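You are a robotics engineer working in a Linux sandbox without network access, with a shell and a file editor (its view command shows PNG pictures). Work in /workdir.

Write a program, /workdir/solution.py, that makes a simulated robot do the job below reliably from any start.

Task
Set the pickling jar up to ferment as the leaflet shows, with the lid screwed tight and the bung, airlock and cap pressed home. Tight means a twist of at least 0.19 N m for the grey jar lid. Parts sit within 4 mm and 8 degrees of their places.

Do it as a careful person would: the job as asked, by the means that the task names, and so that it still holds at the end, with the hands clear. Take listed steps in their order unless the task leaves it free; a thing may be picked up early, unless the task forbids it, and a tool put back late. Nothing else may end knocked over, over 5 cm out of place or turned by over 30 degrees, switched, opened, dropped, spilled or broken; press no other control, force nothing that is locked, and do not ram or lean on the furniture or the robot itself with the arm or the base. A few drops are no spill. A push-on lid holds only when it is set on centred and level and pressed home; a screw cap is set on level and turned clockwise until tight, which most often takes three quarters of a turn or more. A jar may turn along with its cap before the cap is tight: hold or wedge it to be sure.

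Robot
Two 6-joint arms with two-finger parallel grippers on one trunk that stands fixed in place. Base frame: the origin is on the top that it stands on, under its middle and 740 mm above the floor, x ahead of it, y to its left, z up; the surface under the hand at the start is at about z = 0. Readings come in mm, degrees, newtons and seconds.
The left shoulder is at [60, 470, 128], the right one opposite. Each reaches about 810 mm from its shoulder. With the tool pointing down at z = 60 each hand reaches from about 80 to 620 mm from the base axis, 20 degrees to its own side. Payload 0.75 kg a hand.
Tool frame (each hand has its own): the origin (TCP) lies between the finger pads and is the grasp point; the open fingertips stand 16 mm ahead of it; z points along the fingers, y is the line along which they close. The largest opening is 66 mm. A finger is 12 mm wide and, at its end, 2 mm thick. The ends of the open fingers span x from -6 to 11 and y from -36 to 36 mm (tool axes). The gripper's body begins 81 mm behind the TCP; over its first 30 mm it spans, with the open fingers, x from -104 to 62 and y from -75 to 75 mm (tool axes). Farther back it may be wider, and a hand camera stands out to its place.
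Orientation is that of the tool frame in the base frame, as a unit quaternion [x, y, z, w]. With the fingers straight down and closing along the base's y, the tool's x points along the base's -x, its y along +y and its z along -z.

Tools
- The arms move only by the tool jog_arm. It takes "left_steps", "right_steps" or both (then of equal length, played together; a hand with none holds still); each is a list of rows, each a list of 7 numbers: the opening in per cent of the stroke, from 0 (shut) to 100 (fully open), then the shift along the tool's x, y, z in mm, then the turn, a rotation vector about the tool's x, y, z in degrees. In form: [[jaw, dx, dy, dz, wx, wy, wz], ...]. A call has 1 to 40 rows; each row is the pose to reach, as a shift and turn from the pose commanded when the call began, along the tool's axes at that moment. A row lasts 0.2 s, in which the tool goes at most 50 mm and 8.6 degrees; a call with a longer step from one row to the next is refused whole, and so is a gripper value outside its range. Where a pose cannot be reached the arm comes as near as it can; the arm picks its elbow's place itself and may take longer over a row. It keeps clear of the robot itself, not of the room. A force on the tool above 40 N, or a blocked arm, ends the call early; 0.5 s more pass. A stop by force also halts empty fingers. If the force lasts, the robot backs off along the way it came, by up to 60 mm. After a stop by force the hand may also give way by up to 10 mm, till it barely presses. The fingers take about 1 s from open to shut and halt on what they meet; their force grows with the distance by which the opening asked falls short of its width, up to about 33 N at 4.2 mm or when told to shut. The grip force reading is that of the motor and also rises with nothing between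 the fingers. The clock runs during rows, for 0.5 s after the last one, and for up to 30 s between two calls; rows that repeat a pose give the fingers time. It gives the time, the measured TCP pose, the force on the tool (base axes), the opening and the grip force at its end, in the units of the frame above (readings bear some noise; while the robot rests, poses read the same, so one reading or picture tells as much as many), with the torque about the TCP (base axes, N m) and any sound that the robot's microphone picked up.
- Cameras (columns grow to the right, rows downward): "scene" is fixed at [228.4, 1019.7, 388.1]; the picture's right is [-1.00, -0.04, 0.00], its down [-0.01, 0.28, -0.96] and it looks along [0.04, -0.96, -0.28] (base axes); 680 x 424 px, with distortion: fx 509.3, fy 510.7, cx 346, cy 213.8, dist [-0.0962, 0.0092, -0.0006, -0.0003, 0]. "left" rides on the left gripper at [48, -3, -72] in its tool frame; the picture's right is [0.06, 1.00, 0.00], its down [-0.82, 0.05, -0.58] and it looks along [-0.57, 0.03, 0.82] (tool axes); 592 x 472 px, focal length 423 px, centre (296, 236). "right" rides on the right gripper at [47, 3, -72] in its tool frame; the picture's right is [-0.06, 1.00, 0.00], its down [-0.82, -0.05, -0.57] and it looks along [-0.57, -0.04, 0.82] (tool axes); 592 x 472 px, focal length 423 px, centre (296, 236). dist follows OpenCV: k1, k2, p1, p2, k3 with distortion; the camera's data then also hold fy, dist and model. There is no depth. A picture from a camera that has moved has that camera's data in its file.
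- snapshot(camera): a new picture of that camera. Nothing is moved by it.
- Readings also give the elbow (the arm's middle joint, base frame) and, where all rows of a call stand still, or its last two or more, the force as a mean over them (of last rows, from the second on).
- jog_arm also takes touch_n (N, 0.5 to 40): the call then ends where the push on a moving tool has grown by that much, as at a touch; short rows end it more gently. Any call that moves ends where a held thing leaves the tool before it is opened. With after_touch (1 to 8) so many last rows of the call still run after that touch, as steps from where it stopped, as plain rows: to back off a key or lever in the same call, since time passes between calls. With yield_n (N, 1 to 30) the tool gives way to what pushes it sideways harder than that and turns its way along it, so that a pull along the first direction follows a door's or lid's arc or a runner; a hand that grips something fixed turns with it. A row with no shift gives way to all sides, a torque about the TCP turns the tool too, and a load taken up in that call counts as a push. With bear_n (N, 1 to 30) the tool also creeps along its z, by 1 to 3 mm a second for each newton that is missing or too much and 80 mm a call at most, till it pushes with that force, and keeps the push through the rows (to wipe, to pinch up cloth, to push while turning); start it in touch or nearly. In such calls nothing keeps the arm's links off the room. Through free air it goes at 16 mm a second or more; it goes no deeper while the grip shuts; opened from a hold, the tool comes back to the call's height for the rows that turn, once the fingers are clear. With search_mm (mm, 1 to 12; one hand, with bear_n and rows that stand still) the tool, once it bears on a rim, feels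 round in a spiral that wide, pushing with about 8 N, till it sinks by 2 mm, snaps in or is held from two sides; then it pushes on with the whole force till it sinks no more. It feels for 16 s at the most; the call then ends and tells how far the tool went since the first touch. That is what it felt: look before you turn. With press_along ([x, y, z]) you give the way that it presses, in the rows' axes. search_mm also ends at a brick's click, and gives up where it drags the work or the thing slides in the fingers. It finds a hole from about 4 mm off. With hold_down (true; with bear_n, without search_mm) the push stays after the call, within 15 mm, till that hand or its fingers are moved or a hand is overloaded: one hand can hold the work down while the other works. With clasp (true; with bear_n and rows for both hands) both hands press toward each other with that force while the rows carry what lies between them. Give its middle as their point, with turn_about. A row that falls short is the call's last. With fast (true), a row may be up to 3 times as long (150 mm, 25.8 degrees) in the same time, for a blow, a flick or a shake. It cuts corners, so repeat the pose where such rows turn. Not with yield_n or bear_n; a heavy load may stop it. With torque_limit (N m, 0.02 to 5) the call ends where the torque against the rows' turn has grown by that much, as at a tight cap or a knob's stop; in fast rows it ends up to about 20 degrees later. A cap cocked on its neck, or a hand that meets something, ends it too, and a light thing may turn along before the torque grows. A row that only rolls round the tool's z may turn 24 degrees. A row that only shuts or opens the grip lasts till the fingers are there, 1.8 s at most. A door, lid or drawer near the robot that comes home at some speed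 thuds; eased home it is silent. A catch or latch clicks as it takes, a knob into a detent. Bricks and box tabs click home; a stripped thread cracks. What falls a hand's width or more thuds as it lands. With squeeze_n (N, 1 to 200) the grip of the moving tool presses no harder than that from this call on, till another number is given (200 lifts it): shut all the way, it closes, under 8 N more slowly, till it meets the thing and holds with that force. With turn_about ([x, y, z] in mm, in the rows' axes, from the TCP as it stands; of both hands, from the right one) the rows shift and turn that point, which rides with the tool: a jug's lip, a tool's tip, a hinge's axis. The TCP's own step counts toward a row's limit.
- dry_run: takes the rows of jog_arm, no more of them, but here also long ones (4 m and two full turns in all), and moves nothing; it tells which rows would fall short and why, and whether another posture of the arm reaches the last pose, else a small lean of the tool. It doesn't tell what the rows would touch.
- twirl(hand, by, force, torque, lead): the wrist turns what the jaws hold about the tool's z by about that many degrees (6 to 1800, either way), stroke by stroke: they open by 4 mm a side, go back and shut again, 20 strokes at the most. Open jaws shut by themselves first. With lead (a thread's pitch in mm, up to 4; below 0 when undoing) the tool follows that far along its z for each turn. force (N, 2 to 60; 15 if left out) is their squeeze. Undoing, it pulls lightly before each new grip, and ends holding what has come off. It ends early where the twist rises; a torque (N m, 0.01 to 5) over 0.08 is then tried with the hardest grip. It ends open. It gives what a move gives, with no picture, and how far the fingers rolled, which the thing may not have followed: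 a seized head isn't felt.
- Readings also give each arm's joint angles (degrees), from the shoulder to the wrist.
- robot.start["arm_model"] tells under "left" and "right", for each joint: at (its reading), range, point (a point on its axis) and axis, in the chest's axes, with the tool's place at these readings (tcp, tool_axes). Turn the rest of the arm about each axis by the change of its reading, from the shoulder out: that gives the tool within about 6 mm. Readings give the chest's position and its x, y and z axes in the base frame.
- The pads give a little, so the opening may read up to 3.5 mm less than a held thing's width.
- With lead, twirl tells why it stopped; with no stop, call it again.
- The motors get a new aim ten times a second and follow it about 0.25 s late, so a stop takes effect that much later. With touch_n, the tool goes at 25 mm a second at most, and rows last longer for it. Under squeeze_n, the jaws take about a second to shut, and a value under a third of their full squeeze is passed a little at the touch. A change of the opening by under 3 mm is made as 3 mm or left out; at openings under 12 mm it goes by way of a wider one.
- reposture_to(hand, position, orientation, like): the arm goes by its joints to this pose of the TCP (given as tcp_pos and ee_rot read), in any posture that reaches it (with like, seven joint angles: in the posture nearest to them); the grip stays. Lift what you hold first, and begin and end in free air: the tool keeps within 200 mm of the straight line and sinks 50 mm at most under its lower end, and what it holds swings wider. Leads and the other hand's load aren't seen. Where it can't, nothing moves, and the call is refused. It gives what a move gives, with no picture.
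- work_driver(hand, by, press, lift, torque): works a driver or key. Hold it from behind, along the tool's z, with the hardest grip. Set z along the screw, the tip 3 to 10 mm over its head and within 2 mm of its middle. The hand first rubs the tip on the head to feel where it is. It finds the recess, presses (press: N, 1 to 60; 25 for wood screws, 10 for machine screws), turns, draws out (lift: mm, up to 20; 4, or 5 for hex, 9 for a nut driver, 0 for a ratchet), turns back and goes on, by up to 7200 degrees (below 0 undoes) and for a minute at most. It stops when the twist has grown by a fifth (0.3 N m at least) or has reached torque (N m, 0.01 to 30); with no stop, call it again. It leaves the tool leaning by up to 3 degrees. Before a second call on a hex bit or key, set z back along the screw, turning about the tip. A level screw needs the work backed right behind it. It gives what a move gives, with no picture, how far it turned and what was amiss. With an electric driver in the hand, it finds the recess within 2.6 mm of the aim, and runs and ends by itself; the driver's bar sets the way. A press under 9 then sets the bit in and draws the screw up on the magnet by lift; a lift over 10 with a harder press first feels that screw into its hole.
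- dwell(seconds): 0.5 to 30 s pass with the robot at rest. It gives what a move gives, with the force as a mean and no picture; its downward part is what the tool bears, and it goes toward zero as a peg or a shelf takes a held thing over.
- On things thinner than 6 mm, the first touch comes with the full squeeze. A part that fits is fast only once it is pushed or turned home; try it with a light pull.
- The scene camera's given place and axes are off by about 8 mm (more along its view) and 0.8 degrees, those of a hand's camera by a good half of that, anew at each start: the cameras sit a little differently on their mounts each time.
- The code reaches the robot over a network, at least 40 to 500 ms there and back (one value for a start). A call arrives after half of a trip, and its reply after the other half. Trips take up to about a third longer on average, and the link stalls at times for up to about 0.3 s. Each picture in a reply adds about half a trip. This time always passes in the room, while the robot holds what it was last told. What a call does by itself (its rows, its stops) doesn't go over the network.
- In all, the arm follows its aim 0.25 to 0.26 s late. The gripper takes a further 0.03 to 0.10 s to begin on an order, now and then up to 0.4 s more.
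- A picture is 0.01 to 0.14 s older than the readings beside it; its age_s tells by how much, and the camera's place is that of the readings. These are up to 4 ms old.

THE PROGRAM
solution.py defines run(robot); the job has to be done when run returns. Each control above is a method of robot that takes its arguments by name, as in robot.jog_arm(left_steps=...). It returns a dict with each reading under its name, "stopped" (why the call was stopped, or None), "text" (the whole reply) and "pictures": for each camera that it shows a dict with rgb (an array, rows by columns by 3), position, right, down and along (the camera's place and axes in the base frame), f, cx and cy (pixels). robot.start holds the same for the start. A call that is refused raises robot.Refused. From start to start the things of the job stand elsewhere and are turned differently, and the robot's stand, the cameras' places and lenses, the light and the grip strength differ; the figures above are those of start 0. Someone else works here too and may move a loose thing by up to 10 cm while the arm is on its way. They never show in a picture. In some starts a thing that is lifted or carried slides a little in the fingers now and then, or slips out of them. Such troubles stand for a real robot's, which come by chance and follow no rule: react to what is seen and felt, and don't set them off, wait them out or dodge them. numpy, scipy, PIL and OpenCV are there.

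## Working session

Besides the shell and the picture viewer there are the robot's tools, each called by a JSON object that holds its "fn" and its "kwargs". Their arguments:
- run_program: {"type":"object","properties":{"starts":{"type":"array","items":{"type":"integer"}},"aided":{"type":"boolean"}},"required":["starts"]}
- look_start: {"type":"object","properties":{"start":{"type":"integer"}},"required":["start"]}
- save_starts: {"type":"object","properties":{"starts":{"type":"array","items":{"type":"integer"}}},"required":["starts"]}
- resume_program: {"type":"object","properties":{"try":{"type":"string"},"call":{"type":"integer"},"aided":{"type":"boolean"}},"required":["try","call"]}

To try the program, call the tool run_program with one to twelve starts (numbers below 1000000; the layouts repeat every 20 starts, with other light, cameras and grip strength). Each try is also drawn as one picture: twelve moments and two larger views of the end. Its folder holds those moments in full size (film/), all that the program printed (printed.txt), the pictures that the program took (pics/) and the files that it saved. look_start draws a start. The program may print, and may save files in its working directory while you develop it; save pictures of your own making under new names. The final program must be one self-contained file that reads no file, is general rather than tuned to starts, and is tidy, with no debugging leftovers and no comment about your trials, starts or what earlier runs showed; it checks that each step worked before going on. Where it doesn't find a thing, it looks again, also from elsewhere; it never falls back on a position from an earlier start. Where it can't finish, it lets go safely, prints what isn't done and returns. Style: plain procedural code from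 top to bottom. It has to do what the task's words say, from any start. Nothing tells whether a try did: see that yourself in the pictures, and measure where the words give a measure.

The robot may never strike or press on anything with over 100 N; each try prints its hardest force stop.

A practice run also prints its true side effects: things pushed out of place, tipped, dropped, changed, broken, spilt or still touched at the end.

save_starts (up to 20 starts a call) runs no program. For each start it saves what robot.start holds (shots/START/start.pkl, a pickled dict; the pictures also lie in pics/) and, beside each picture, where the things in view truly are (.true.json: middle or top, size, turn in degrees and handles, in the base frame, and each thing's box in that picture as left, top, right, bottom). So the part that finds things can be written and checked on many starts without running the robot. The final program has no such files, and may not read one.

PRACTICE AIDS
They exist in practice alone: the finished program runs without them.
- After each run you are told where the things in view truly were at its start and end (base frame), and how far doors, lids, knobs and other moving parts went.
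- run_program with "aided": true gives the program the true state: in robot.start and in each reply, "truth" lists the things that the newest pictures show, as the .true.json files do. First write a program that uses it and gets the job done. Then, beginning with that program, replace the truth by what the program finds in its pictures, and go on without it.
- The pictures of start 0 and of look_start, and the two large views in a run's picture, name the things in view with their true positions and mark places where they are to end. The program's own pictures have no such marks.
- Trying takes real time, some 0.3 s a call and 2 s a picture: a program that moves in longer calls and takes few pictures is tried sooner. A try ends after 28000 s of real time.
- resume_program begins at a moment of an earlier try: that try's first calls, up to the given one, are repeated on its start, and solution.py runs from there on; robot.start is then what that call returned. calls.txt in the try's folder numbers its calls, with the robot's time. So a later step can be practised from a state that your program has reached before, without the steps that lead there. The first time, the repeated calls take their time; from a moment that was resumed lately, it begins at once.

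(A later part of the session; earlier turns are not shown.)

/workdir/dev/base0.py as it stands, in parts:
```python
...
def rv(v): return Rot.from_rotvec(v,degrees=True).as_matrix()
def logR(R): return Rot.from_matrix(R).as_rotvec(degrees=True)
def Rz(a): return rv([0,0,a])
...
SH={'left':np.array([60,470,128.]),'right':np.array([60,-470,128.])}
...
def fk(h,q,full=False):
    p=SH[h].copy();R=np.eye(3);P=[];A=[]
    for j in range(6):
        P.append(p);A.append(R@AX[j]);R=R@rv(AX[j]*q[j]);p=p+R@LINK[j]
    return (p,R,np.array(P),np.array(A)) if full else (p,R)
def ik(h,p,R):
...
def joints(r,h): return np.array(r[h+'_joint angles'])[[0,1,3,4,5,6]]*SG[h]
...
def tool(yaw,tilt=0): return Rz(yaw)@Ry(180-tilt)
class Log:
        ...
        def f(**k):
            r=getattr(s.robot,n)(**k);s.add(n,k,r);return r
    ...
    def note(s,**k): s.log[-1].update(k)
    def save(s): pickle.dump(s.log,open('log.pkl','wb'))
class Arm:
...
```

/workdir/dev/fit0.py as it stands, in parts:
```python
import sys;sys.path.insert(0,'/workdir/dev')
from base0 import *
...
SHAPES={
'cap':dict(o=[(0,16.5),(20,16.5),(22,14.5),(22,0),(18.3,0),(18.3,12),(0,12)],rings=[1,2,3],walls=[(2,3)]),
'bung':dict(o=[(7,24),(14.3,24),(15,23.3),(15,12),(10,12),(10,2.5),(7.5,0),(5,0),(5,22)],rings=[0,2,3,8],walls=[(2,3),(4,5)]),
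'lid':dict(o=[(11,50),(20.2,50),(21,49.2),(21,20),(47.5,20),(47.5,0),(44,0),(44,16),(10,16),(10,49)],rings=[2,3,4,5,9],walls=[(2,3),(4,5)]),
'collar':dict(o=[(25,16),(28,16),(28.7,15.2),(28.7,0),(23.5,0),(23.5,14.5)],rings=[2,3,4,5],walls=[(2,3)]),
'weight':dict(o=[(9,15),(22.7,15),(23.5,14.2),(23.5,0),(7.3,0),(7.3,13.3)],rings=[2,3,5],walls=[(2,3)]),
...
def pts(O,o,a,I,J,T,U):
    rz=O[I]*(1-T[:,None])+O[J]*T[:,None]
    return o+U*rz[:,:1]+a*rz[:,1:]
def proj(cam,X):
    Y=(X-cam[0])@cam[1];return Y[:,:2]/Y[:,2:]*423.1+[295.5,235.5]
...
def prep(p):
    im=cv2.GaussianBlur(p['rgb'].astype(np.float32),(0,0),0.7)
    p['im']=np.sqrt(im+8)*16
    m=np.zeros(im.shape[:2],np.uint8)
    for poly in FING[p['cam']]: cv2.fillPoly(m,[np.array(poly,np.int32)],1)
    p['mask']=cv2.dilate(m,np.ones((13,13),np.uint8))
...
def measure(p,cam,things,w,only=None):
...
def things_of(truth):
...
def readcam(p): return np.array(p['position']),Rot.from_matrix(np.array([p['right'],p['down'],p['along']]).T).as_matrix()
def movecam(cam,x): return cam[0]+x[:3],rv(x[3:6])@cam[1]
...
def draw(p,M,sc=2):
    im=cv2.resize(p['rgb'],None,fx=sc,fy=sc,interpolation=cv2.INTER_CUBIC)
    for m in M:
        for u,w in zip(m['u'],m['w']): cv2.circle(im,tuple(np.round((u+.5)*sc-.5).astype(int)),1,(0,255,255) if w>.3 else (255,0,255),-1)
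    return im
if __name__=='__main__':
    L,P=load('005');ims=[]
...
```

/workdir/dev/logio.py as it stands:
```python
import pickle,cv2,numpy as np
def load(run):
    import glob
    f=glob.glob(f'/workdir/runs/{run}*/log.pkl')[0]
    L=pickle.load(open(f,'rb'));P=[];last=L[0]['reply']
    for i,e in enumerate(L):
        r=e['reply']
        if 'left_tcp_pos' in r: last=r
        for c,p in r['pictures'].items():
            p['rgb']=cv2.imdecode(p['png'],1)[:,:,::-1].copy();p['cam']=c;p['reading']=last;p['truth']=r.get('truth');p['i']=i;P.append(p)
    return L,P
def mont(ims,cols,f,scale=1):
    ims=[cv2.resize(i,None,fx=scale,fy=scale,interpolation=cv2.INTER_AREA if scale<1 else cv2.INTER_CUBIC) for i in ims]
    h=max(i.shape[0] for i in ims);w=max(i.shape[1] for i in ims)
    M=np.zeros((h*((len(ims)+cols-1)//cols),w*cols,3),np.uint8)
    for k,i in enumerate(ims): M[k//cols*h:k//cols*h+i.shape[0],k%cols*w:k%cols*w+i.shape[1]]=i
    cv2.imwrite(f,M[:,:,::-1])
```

View /workdir/tmp/a.png

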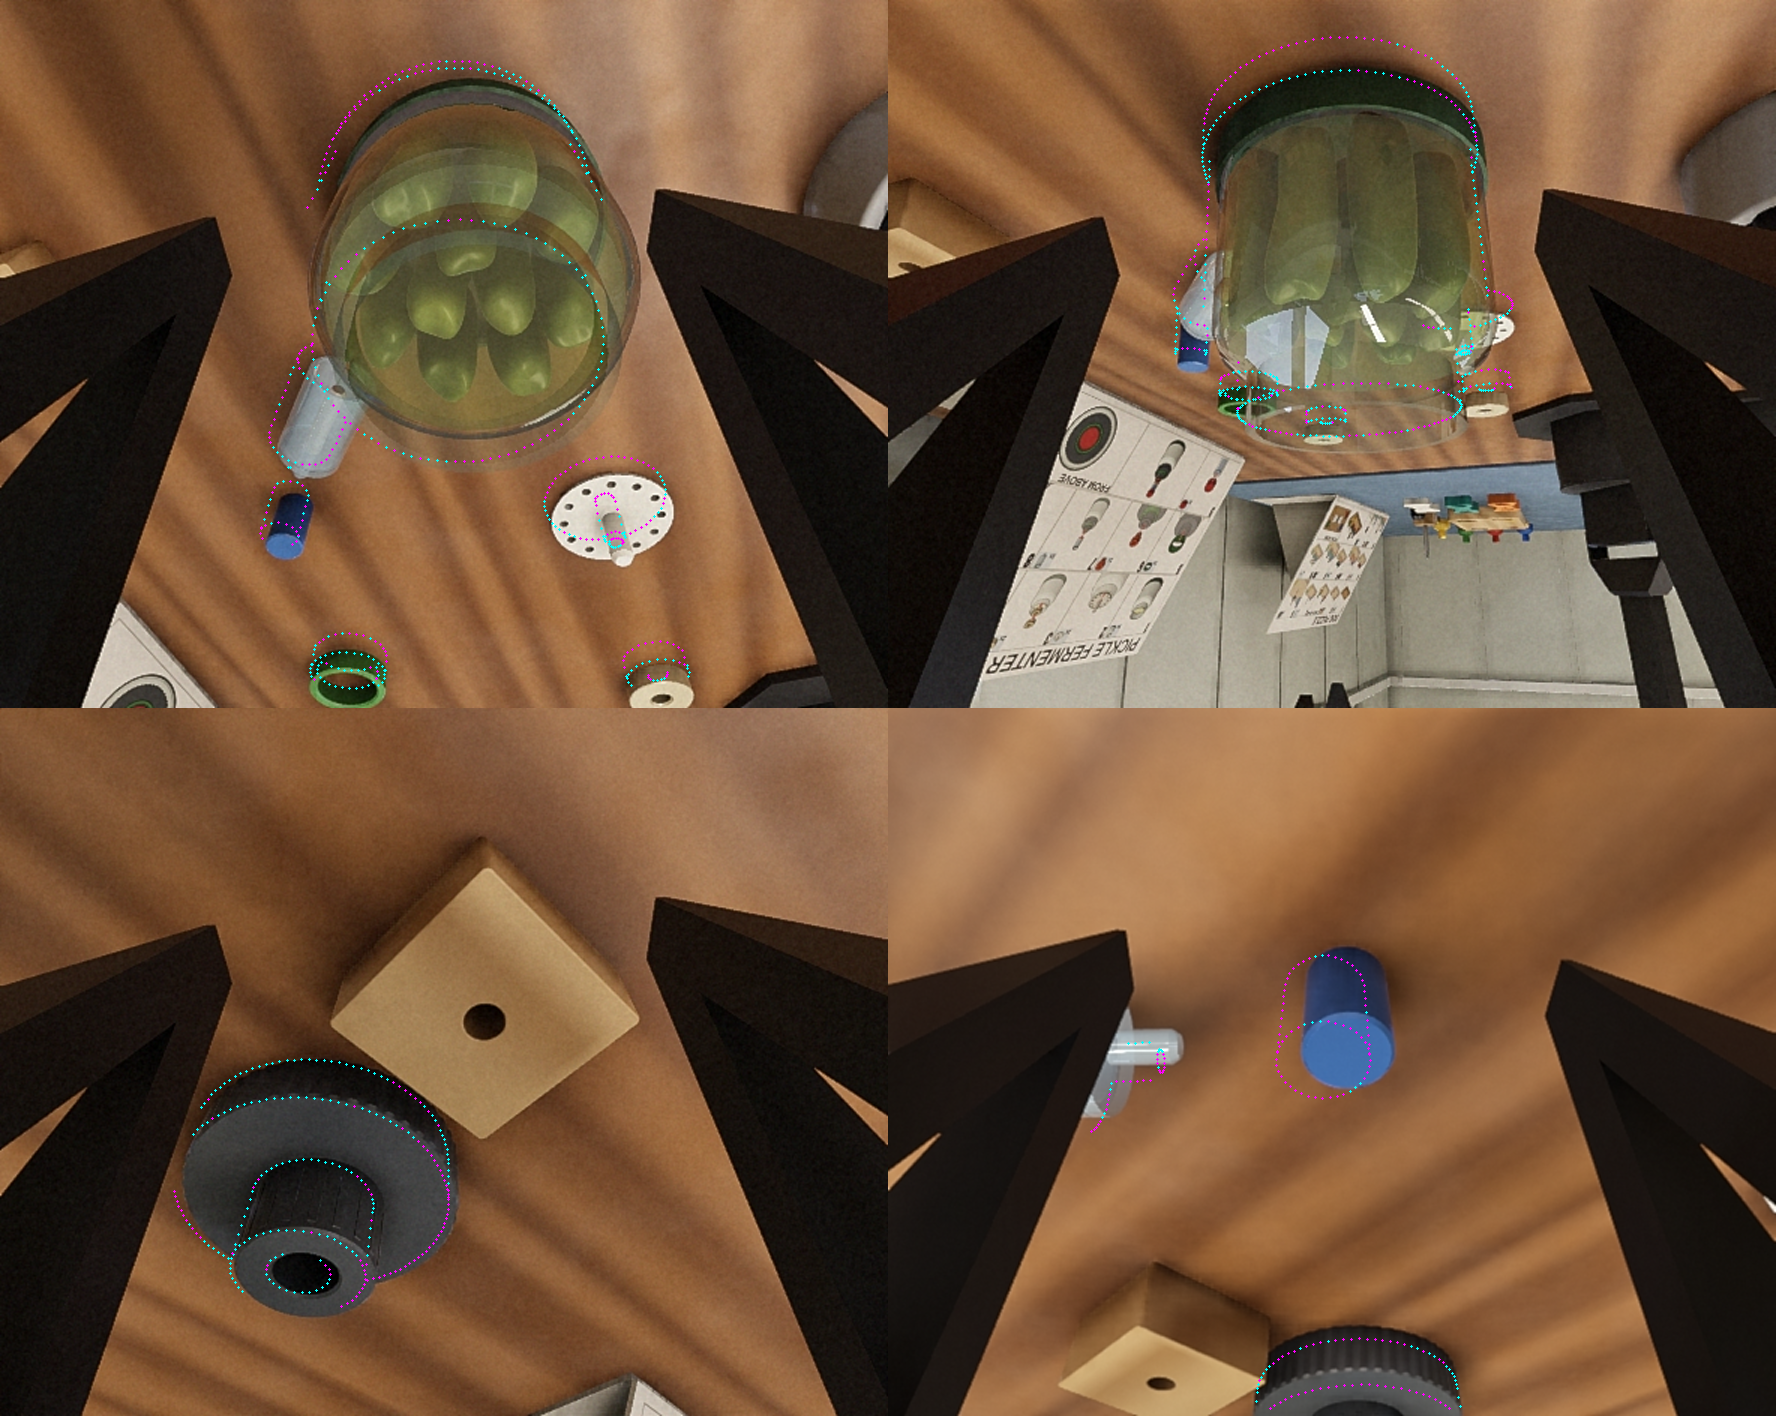

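```bash
cd /workdir; python3 -c "
import sys;sys.path.insert(0,'dev')
from logio import *
L,P=load('005')
for i in (3,6,15,23,27): print([t for t in P[i]['truth'] if 'airlock' in t['name'] and 'cap' not in t['name']], len(P[i]['truth']))
import json
for i in range(20):
  print([ (t['yaw'],t['foot_top_z']) for t in json.load(open(f'shots/{i}/pics/000_scene.true.json'))['things'] if t['name']=='clear airlock'],end='')
"
```

```text
[{'name': 'clear airlock', 'centre': [307.0, 20.0, 18.0], 'size': [36.0, 36.0, 74.0], 'yaw': -46.0, 'tilt': 90, 'foot_top_z': [-7.0, 43.0]}] 11
[{'name': 'clear airlock', 'centre': [307.0, 20.0, 18.0], 'size': [36.0, 36.0, 74.0], 'yaw': -46.0, 'tilt': 90, 'foot_top_z': [-7.0, 43.0]}] 11
[{'name': 'clear airlock', 'centre': [307.0, 20.0, 18.0], 'size': [36.0, 36.0, 74.0], 'yaw': -46.0, 'tilt': 90, 'foot_top_z': [-7.0, 43.0]}] 11
[{'name': 'clear airlock', 'centre': [307.0, 20.0, 18.0], 'size': [36.0, 36.0, 74.0], 'yaw': -46.0, 'tilt': 90, 'foot_top_z': [-7.0, 43.0]}] 11
[{'name': 'clear airlock', 'centre': [307.0, 20.0, 18.0], 'size': [36.0, 36.0, 74.0], 'yaw': -46.0, 'tilt': 90, 'foot_top_z': [-7.0, 43.0]}] 10
[(-46.0, [-7.0, 43.0])][(-104.0, [0.0, 36.0])][(160.0, [0.0, 36.0])][(31.0, [0.0, 36.0])][(-77.0, [0.0, 36.0])][(-26.0, [0.0, 36.0])][(-33.0, [0.0, 36.0])][(-56.0, [0.0, 36.0])][(25.0, [0.0, 36.0])][(169.0, [0.0, 36.0])][(59.0, [0.0, 36.0])][(-18.0, [0.0, 36.0])][(134.0, [0.0, 36.0])][(69.0, [0.0, 36.0])][(-22.0, [0.0, 36.0])][(-92.0, [0.0, 36.0])][(100.0, [0.0, 36.0])][(-27.0, [0.0, 36.0])][(-40.0, [0.0, 36.0])][(141.0, [0.0, 36.0])]
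```

```bash
cd /workdir; cat > dev/fit1.py <<'E'
import sys;sys.path.insert(0,'/workdir/dev')
from fit0 import *
def coarse(p,cam,th,rad=30):
    M=measure(p,cam,th,2)
    if not M: return cam
    u=np.concatenate([m['u'] for m in M]);n=np.concatenate([m['n'] for m in M])
    im=cv2.GaussianBlur(p['im'],(0,0),1.5);gx=cv2.Sobel(im,-1,1,0)/8;gy=cv2.Sobel(im,-1,0,1)/8;gx[p['mask']>0]=0;gy[p['mask']>0]=0
    s=np.arange(-rad,rad+1,2);D=np.stack(np.meshgrid(s,s),-1).reshape(-1,2)
    xy=np.round(u[None]+D[:,None]).astype(int);x=np.clip(xy[...,0],0,591);y=np.clip(xy[...,1],0,471)
    g=np.linalg.norm(gx[y,x]*n[None,:,:1]+gy[y,x]*n[None,:,1:],axis=2);sc=np.minimum(g,8).mean(1);d=D[sc.argmax()]
    return cam[0],cam[1]@Rot.from_rotvec([d[1]/423,-d[0]/423,0]).as_matrix()
def resid(M,cam,th,shapes=None):
    R=[];W=[]
    for m in M:
        k,o,a=th[m['ti']];O=np.array(SHAPES[k]['o'],float) if shapes is None else shapes[k]
        R.append(((proj(cam,pts(O,o,a,m['I'],m['J'],m['T'],m['U']))-m['um'])*m['n']).sum(1));W.append(m['w']*(.3 if k=='jar' else 1))
    return np.concatenate(R),np.concatenate(W)
def refine(p,cam,th,ws=(8,5,3,2,2),prior=(6,2)):
    c0=readcam(p)
    for w in ws:
        M=measure(p,cam,th,w)
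        if not M: return cam,M
        def res(x):
            c=movecam(cam,x);r,W=resid(M,c,th);s=w/4
            return np.r_[np.sign(r)*np.sqrt(W*s*s*np.log1p((r/s)**2))/s,(c[0]-c0[0])/prior[0],logR(c[1]@c0[1].T)/prior[1]]
        cam=movecam(cam,least_squares(res,np.zeros(6),max_nfev=10).x)
    return cam,M
if __name__=='__main__':
    L,P=load('005');P=[p for p in P if p['cam']!='scene' and p['truth']]
    for p in P:
        prep(p);p['th']=things_of(p['truth']);c=coarse(p,readcam(p),p['th']);p['c'],p['M']=refine(p,c,p['th'])
    P=[p for i,p in enumerate(P) if i-2 not in(13,) and p['M']]
    # bundle: shapes + things + cams
    sh0={k:np.array(S['o'],float) for k,S in SHAPES.items()}
    keys={}
    for p in P:
        p['ids']=[keys.setdefault((k,tuple(o.round(0))),len(keys)) for k,o,a in p['th']]
    dth=np.zeros((len(keys),3));sh={k:v.copy() for k,v in sh0.items()}
    def cur(p,dth): return [(k,o+[dth[i,0],dth[i,1],0]-(37*(Rz(dth[i,2])@a-a) if k=='airlock' else 0),Rz(dth[i,2])@a) for (k,o,a),i in zip(p['th'],p['ids'])]
    free=[(k,i,c) for k,S in SHAPES.items() for i in sorted(set(S['rings'])|{z for w in S['walls'] for z in w}) for c in(0,1) if not(c==1 and S['o'][i][1]==0)]
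    for it,w in enumerate((5,4,3,3,2,2,1.5,1.5)):
        for p in P: p['M']=measure(p,p['c'],cur(p,dth),w)
        nT=dth.size;nS=len(free);N=nT+nS+6*len(P);H=np.zeros((N,N));b=np.zeros(N)
        for pi,p in enumerate(P):
            r,W=resid(p['M'],p['c'],cur(p,dth),sh);W=W/(1+(r/(w/4))**2)/4;Jm=np.zeros((len(r),N));e=1e-3
            for i in set(p['ids'][m['ti']] for m in p['M']):
                for c in range(3):
                    d=dth.copy();d[i,c]+=e;Jm[:,3*i+c]=(resid(p['M'],p['c'],cur(p,d),sh)[0]-r)/e
            ks={m['k'] for m in p['M']}
            for fi,(k,i,c) in enumerate(free):
                if k in ks:
                    sh[k][i,c]+=e;Jm[:,nT+fi]=(resid(p['M'],p['c'],cur(p,dth),sh)[0]-r)/e;sh[k][i,c]-=e
            for c in range(6):
                x=np.zeros(6);x[c]=e;Jm[:,nT+nS+6*pi+c]=(resid(p['M'],movecam(p['c'],x),cur(p,dth),sh)[0]-r)/e
            H+=Jm.T@(Jm*W[:,None])*10;b+=Jm.T@(W*r)*10
            c0=readcam(p);x=np.r_[p['c'][0]-c0[0],logR(p['c'][1]@c0[1].T)];s=np.array([8,8,8,3,3,3.]);ii=nT+nS+6*pi+np.arange(6);H[ii,ii]+=1/s**2;b[ii]+=x/s**2
        s=np.tile([.3,.3,2],len(keys));ii=np.arange(nT);H[ii,ii]+=1/s**2;b[ii]+=dth.ravel()/s**2
        for fi,(k,i,c) in enumerate(free):
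            s=1.5;H[nT+fi,nT+fi]+=1/s**2;b[nT+fi]+=(sh[k][i,c]-sh0[k][i,c])/s**2
        for k,S in SHAPES.items():
            for i,j in S['walls']:
                a_,b_=nT+free.index((k,i,0)),nT+free.index((k,j,0));v=np.zeros(N);v[a_]=1;v[b_]=-1;H+=np.outer(v,v)*100;b+=v*100*(sh[k][i,0]-sh[k][j,0])
        x=-np.linalg.solve(H,b);dth+=x[:nT].reshape(-1,3)
        for fi,(k,i,c) in enumerate(free): sh[k][i,c]+=x[nT+fi]
        for k in sh: SHAPES[k]['o']=[tuple(z) for z in sh[k]];SHAPES[k].pop('m',None)
        for pi,p in enumerate(P): p['c']=movecam(p['c'],x[nT+nS+6*pi:][:6])
    sd=np.sqrt(np.diag(np.linalg.inv(H)))
    for k,S in SHAPES.items(): print(k,[(i,*np.round(sh[k][i],1).tolist()) for i in sorted({f[1] for f in free if f[0]==k})])
    print(dth.T)
    out=[]
    for pi,p in enumerate(P):
        c0=readcam(p);q=joints(p['reading'],p['cam']);Z=Rz(q[0]).T;r,W=resid(p['M'],p['c'],cur(p,dth),sh)
        print(p['cam'][0],q.round(0),'dp',Z@(p['c'][0]-c0[0]),'dw',Z@logR(p['c'][1]@c0[1].T),'sd',sd[nT+nS+6*pi:][:6].max().round(2),'med',np.median(np.abs(r[W>.2])).round(2))
        out.append(dict(h=p['cam'],reading=p['reading'],c0=c0,c=p['c'],sd=sd[nT+nS+6*pi:][:6]))
    pickle.dump(out,open('tmp/cams005.pkl','wb'))
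    def crop(i,x,y,w=110):
        p=P[i+2 if i<13 else i+1];return draw(p,measure(p,p['c'],cur(p,dth),2),3)[3*(y-w):3*(y+w),3*(x-w):3*(x+w)]
    mont([crop(3,310,165,140),crop(0,315,185,140),crop(10,300,215,140),crop(22,310,210,140)],2,'tmp/a.png')
E
time python3 dev/fit1.py
```

```text
cap [(1, 20.1, 16.1), (2, 21.8, 14.3), (3, 21.8, 0.0)]
bung [(0, 6.5, 24.1), (2, 14.9, 23.0), (3, 14.8, 12.6), (4, 9.4, 12.0), (5, 9.4, 2.5), (8, 4.9, 22.4)]
lid [(2, 21.9, 49.1), (3, 21.9, 20.0), (4, 47.7, 18.9), (5, 47.7, 0.0), (9, 10.2, 48.7)]
collar [(2, 28.8, 14.6), (3, 28.6, 0.0), (4, 23.4, 0.0), (5, 22.6, 13.9)]
weight [(2, 24.1, 13.4), (3, 24.0, 0.0), (5, 7.2, 12.7)]
plate [(1, 4.6, 35.9), (2, 6.5, 32.7), (3, 6.4, 3.7), (4, 37.8, 3.7)]
float [(2, 11.1, 32.8), (3, 10.8, 0.0)]
airlock [(1, 18.1, 73.9), (2, 18.1, 18.1), (3, 4.7, 20.0), (4, 4.7, 2.0), (5, 3.0, 0.0)]
jar [(1, 43.1, 125.7), (2, 43.1, 104.0), (3, 57.0, 86.0), (4, 57.0, 15.0), (5, 60.0, 18.8), (6, 59.7, 0.0)]
[[ 0.21 -0.17  0.16 -0.13  0.07  0.29 -0.12 -0.27 -0.23  0.17  0.04]
 [ 0.14  0.13 -0.03  0.06  0.03  0.22 -0.17 -0.21  0.14  0.08 -0.32]
 [ 0.    0.    0.    0.    0.   -0.    0.   -0.    0.23  0.    0.  ]]
r [ 61.  24.  48.   0. 109.  61.] dp [-2.09 -5.8  -2.53] dw [-1.02  0.62  0.69] sd 0.84 med 0.31
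l [-38.  -2.  84.  -0.  99. -38.] dp [ 3.76 -3.53  0.12] dw [-0.52 -1.18  1.72] sd 1.67 med 0.15
r [72.  3. 90. -0. 88.  1.] dp [ 1.49 -5.77  1.68] dw [-0.59  1.64  0.97] sd 0.36 med 0.17
r [ 72.  24.  58.   0. 118.   0.] dp [0.95 0.01 1.68] dw [-1.05  1.3   0.37] sd 0.62 med 0.2
r [ 83.   1.  80.   0. 100.  51.] dp [ 0.26 -7.95  0.47] dw [-0.72  1.57  0.84] sd 0.42 med 0.17
r [ 73. -37. 144.  -1.  37.   1.] dp [-2.46 -5.79  0.42] dw [-1.17  1.63  1.06] sd 0.39 med 0.27
r [ 48. -10. 132.   0.  57.  -0.] dp [ 2.03 -6.76  1.98] dw [-0.32  1.49  1.71] sd 0.68 med 0.17
r [ 48. -36. 162.   0.  24.   0.] dp [-1.07 -0.69  0.8 ] dw [-0.92  1.34 -0.17] sd 0.4 med 0.31
r [ 33.   0. 120.   1.  59.  -0.] dp [ 3.3  -3.94  0.95] dw [-0.45  1.24  1.48] sd 0.59 med 0.13
r [ 33. -21. 152.   2.  19.  -2.] dp [ 1.58 -4.39  2.94] dw [0.41 1.91 1.32] sd 0.41 med 0.28
r [46. 26. 77.  0. 76. -0.] dp [ 5.24 -1.74  2.86] dw [-0.53  1.73 -0.02] sd 5.27 med 0.16
r [ 46.   5. 121.   0.  25.   0.] dp [ 2.63 -0.22  3.7 ] dw [-0.66  1.98  0.25] sd 5.76 med 0.2
r [41. 28. 82.  0. 50. -0.] dp [ 3.07 -1.12  2.58] dw [-0.72  1.83 -0.33] sd 3.94 med 0.22
r [ 41.  19. 102.   0.  30.  -0.] dp [ 2.03 -0.24  2.99] dw [-0.87  1.98 -0.06] sd 4.6 med 0.21
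r [63. 16. 96.  1. 42.  2.] dp [-1.56 -6.18  2.97] dw [-0.96  1.73  1.09] sd 0.34 med 0.14
l [-32.   8. 110.  -0.  61.  -0.] dp [-0.87 -2.75 -1.56] dw [-0.14 -1.01 -0.57] sd 3.54 med 0.13
l [-31. -12. 145.  -1.  17.   0.] dp [-2.24 -1.8   0.8 ] dw [-1.   -1.17 -0.74] sd 5.17 med 0.12
l [ -9.  -5. 127.  -1.  58.   0.] dp [-3.14 -0.98 -1.69] dw [-0.08 -1.53 -0.17] sd 4.01 med 0.09
l [ -9. -29. 159.  -1.  20.   1.] dp [-3.66 -0.54  0.2 ] dw [-1.01 -1.44 -0.2 ] sd 5.91 med 0.06
l [-70.  -5. 126.   1.  59.  -0.] dp [ 1.53 -8.68 -0.48] dw [ 0.14 -1.14  1.35] sd 0.34 med 0.23
l [-70. -30. 157.   2.  23.  -2.] dp [ 0.63 -8.46  0.82] dw [-0.92 -1.28  0.58] sd 0.37 med 0.22
l [-53.  22.  88.   0.  70.  -0.] dp [-0.41 -6.91 -0.22] dw [-0.27 -1.2   1.45] sd 0.33 med 0.18
l [-52.   2. 128.   0.  21.   0.] dp [-2.55 -7.32  1.48] dw [-1.11 -1.18  0.64] sd 0.33 med 0.22
l [-61.  26.  81.   0.  72.  -0.] dp [ 0.62 -8.65 -0.37] dw [ 0.03 -1.14  1.57] sd 0.29 med 0.15
l [-61.   6. 123.   1.  23.  -1.] dp [-0.59 -8.94  1.38] dw [-1.03 -1.19  0.77] sd 0.22 med 0.18
l [-76.  11.  79.   1.  80.  -0.] dp [ 3.12 -9.7  -0.71] dw [-0.17 -1.2   1.6 ] sd 0.39 med 0.26
real	0m11.449s
user	0m13.756s
sys	0m0.419s
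```

View /workdir/tmp/a.png

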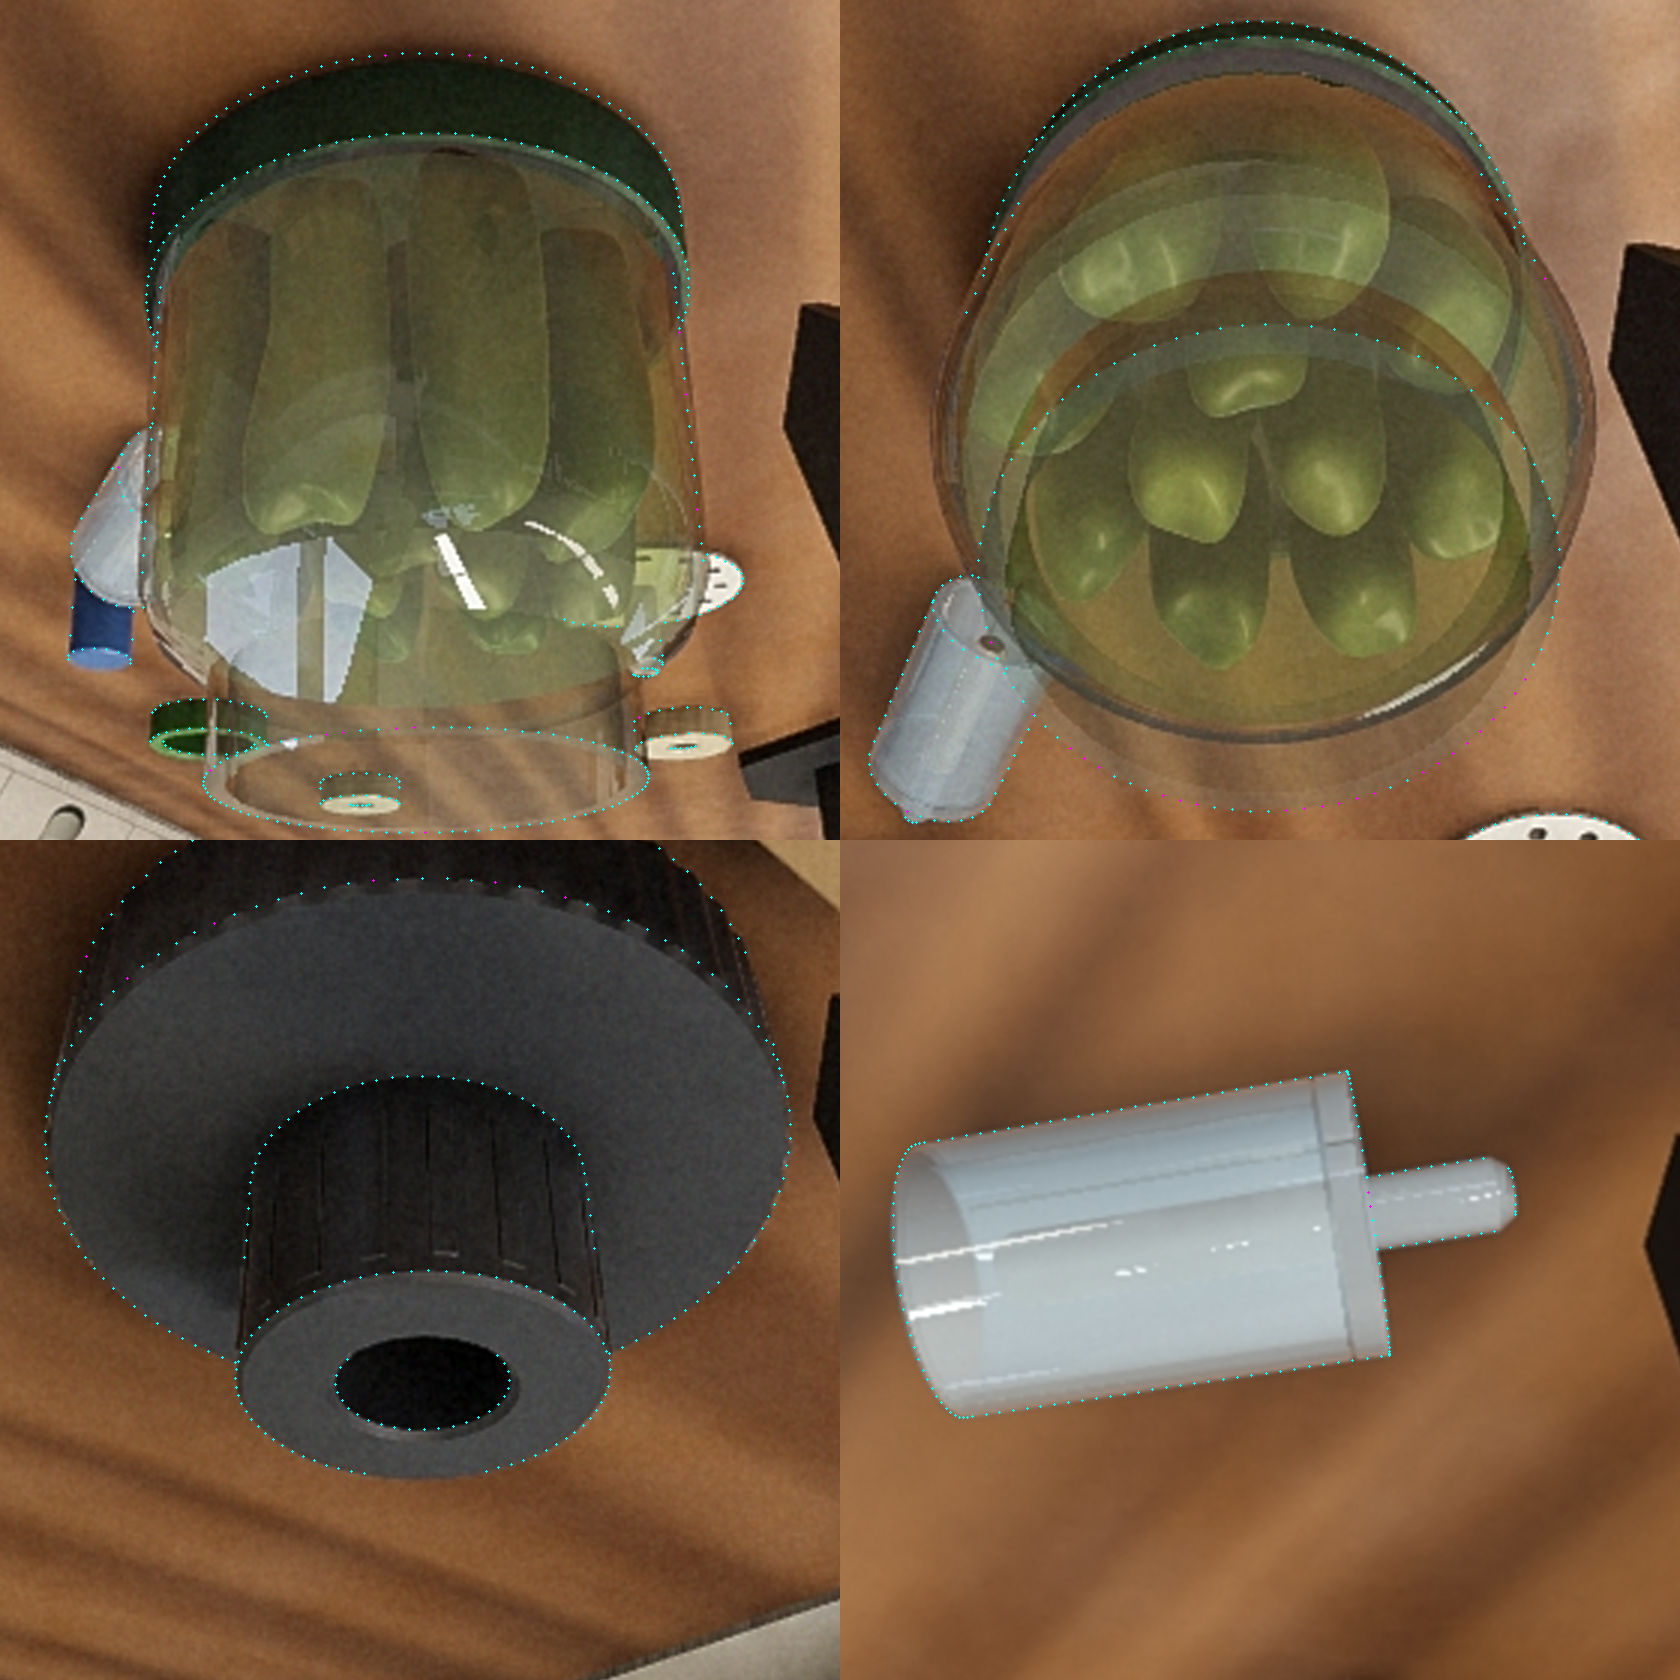

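```bash
cd /workdir; cat > dev/exp3.py <<'E'
def run(robot):
    robot=Log(robot);A=Arm(robot);t0=time.time();rng=np.random.default_rng(2)
    def goq(Q,hold=1):
        rows={};n=1
        for h,q in Q.items():
            q0=ik(h,*A.cmd[h]);n=max(n,int(np.ceil(np.abs((q-q0)*[1.3,1.3,1.3,1,1,1]).sum()/8)))
        for h,q in Q.items():
            q0=ik(h,*A.cmd[h]);p0,R0=A.cmd[h];rows[h]=[]
        done=0
        q0={h:ik(h,*A.cmd[h]) for h in Q}
        while done<n:
            m=min(n-done,18);k={}
            for h,q in Q.items():
                p0,R0=A.cmd[h];rr=[]
                for i in range(done+1,done+m+1):
                    p,R=fk(h,q0[h]+(q-q0[h])*i/n);rr.append([100,*(R0.T@(p-p0)),*logR(R0.T@R)])
                if done+m==n: rr+=[rr[-1]]*hold
                k[h+'_steps']=rr;A.cmd[h]=(p,R)
            r=robot.jog_arm(**k);robot.note(cmds=dict(A.cmd));done+=m
            if r['stopped']: print(r['stopped'])
    def both(x,y,z,roll,tilt,side=0):
        Q={}
        for h,s in(('left',1),('right',-1)):
            az=np.degrees(np.arctan2(s*y-SH[h][1],x-60));Q[h]=ik(h,np.array([x,s*y,z]),tool(az,tilt)@rv([s*side,0,0])@Rz(s*roll))
        goq(Q);snap();return Q
    def snap():
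        for h in SH: robot.snapshot(camera=h)
    try:
        for roll in(-100,-50,0,50,100,160): both(300,190,280,roll,0)
        Q=both(260,260,250,0,0)
        for j in (0,1,2,3,4,5):
            for s in(1,-1):
                d=np.zeros(6);d[j]=4*s
                goq({h:Q[h]+d for h in Q},0);goq(Q);snap()
        both(150,330,230,0,0);both(380,150,230,0,0);both(380,130,260,150,30);both(200,130,250,-60,0);both(300,200,240,60,10,25);both(300,200,240,-30,10,-25)
        both(250,250,330,0,-10);both(330,140,300,160,50)
    finally: robot.save();print(time.time()-t0)
E
cat dev/base0.py dev/exp3.py > solution.py
```

```text
(no output)
```

{"fn": "run_program", "kwargs": {"starts": [5,14,17], "aided": true}}

```text
start 5: the program ran to its end; ended at 116 s after 102 calls; force stops 0; side effects: none; picture: runs/006_start5/film.png
truly, at the start (base frame, mm): pickling jar middle [162.0, -132.0, 63.0], turned -178.0 degrees; white press plate middle [237.0, 83.0, 18.0], turned -39.0 degrees; stoneware weight middle [271.0, 272.0, 8.0], turned 145.0 degrees; stoneware weight middle [31.0, 99.0, 8.0], turned 20.0 degrees; green batch collar middle [418.0, 186.0, 8.0], turned -72.0 degrees; blue float middle [305.0, -178.0, 17.0], turned 172.0 degrees; grey jar lid middle [396.0, -77.0, 25.0], turned 135.0 degrees; orange rubber bung middle [279.0, -100.0, 12.0], turned 68.0 degrees; clear airlock middle [123.0, 47.0, 18.0], turned -26.0 degrees; red airlock cap middle [408.0, 38.0, 8.0], turned -53.0 degrees; leaflet middle [597.0, 254.0, 133.0], turned -91.0 degrees
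truly, at the end (base frame, mm): pickling jar middle [162.0, -132.0, 63.0], turned -178.0 degrees; white press plate middle [237.0, 83.0, 18.0], turned -39.0 degrees; stoneware weight middle [271.0, 272.0, 8.0], turned 145.0 degrees; stoneware weight middle [31.0, 99.0, 8.0], turned 20.0 degrees; green batch collar middle [418.0, 186.0, 8.0], turned -72.0 degrees; blue float middle [305.0, -178.0, 17.0], turned 172.0 degrees; grey jar lid middle [396.0, -77.0, 25.0], turned 135.0 degrees; orange rubber bung middle [279.0, -100.0, 12.0], turned 68.0 degrees; clear airlock middle [123.0, 47.0, 18.0], turned -26.0 degrees; red airlock cap middle [408.0, 38.0, 8.0], turned -53.0 degrees; leaflet middle [597.0, 254.0, 133.0], turned -91.0 degrees
200.93190336227417

start 14: the program ran to its end; ended at 114 s after 102 calls; force stops 0; side effects: none; picture: runs/006_start14/film.png
truly, at the start (base frame, mm): pickling jar middle [296.0, 101.0, 63.0], turned -159.0 degrees; white press plate middle [338.0, 379.0, 18.0], turned 152.0 degrees; stoneware weight middle [113.0, 207.0, 8.0], turned -41.0 degrees; stoneware weight middle [441.0, 265.0, 8.0], turned -53.0 degrees; green batch collar middle [151.0, 28.0, 8.0], turned -19.0 degrees; blue float middle [186.0, -297.0, 17.0], turned -39.0 degrees; grey jar lid middle [158.0, -175.0, 25.0], turned 31.0 degrees; orange rubber bung middle [470.0, 82.0, 12.0], turned 165.0 degrees; clear airlock middle [350.0, -29.0, 18.0], turned -22.0 degrees; red airlock cap middle [261.0, -71.0, 8.0], turned 1.0 degrees; leaflet middle [596.0, 350.0, 133.0], turned -88.0 degrees
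truly, at the end (base frame, mm): pickling jar middle [296.0, 101.0, 63.0], turned -159.0 degrees; white press plate middle [338.0, 379.0, 18.0], turned 152.0 degrees; stoneware weight middle [113.0, 207.0, 8.0], turned -41.0 degrees; stoneware weight middle [441.0, 265.0, 8.0], turned -53.0 degrees; green batch collar middle [151.0, 28.0, 8.0], turned -19.0 degrees; blue float middle [186.0, -297.0, 17.0], turned -39.0 degrees; grey jar lid middle [158.0, -175.0, 25.0], turned 31.0 degrees; orange rubber bung middle [470.0, 82.0, 12.0], turned 165.0 degrees; clear airlock middle [350.0, -29.0, 18.0], turned -22.0 degrees; red airlock cap middle [261.0, -71.0, 8.0], turned 1.0 degrees; leaflet middle [596.0, 350.0, 133.0], turned -88.0 degrees
205.52479076385498

start 17: the program ran to its end; ended at 133 s after 102 calls; force stops 0; side effects: none; picture: runs/006_start17/film.png
truly, at the start (base frame, mm): pickling jar middle [330.0, 99.0, 63.0], turned -163.0 degrees; white press plate middle [145.0, 105.0, 18.0], turned 178.0 degrees; stoneware weight middle [59.0, 211.0, 8.0], turned 17.0 degrees; stoneware weight middle [333.0, 320.0, 8.0], turned 172.0 degrees; green batch collar middle [505.0, 90.0, 8.0], turned -49.0 degrees; blue float middle [514.0, -113.0, 17.0], turned -104.0 degrees; grey jar lid middle [200.0, -65.0, 25.0], turned 97.0 degrees; orange rubber bung middle [358.0, -49.0, 12.0], turned -76.0 degrees; clear airlock middle [398.0, -311.0, 18.0], turned -27.0 degrees; red airlock cap middle [455.0, -366.0, 8.0], turned 27.0 degrees; leaflet middle [533.0, 422.0, 133.0], turned -89.0 degrees
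truly, at the end (base frame, mm): pickling jar middle [330.0, 99.0, 63.0], turned -163.0 degrees; white press plate middle [145.0, 105.0, 18.0], turned 178.0 degrees; stoneware weight middle [59.0, 211.0, 8.0], turned 17.0 degrees; stoneware weight middle [333.0, 320.0, 8.0], turned 172.0 degrees; green batch collar middle [505.0, 90.0, 8.0], turned -49.0 degrees; blue float middle [514.0, -113.0, 17.0], turned -104.0 degrees; grey jar lid middle [200.0, -65.0, 25.0], turned 97.0 degrees; orange rubber bung middle [358.0, -49.0, 12.0], turned -76.0 degrees; clear airlock middle [398.0, -311.0, 18.0], turned -27.0 degrees; red airlock cap middle [455.0, -366.0, 8.0], turned 27.0 degrees; leaflet middle [533.0, 422.0, 133.0], turned -89.0 degrees
225.73416256904602
```

```bash
cd /workdir; ls runs
```

```text
002_start3
003_start0
004_start0
005_start0
006_start14
006_start17
006_start5
```

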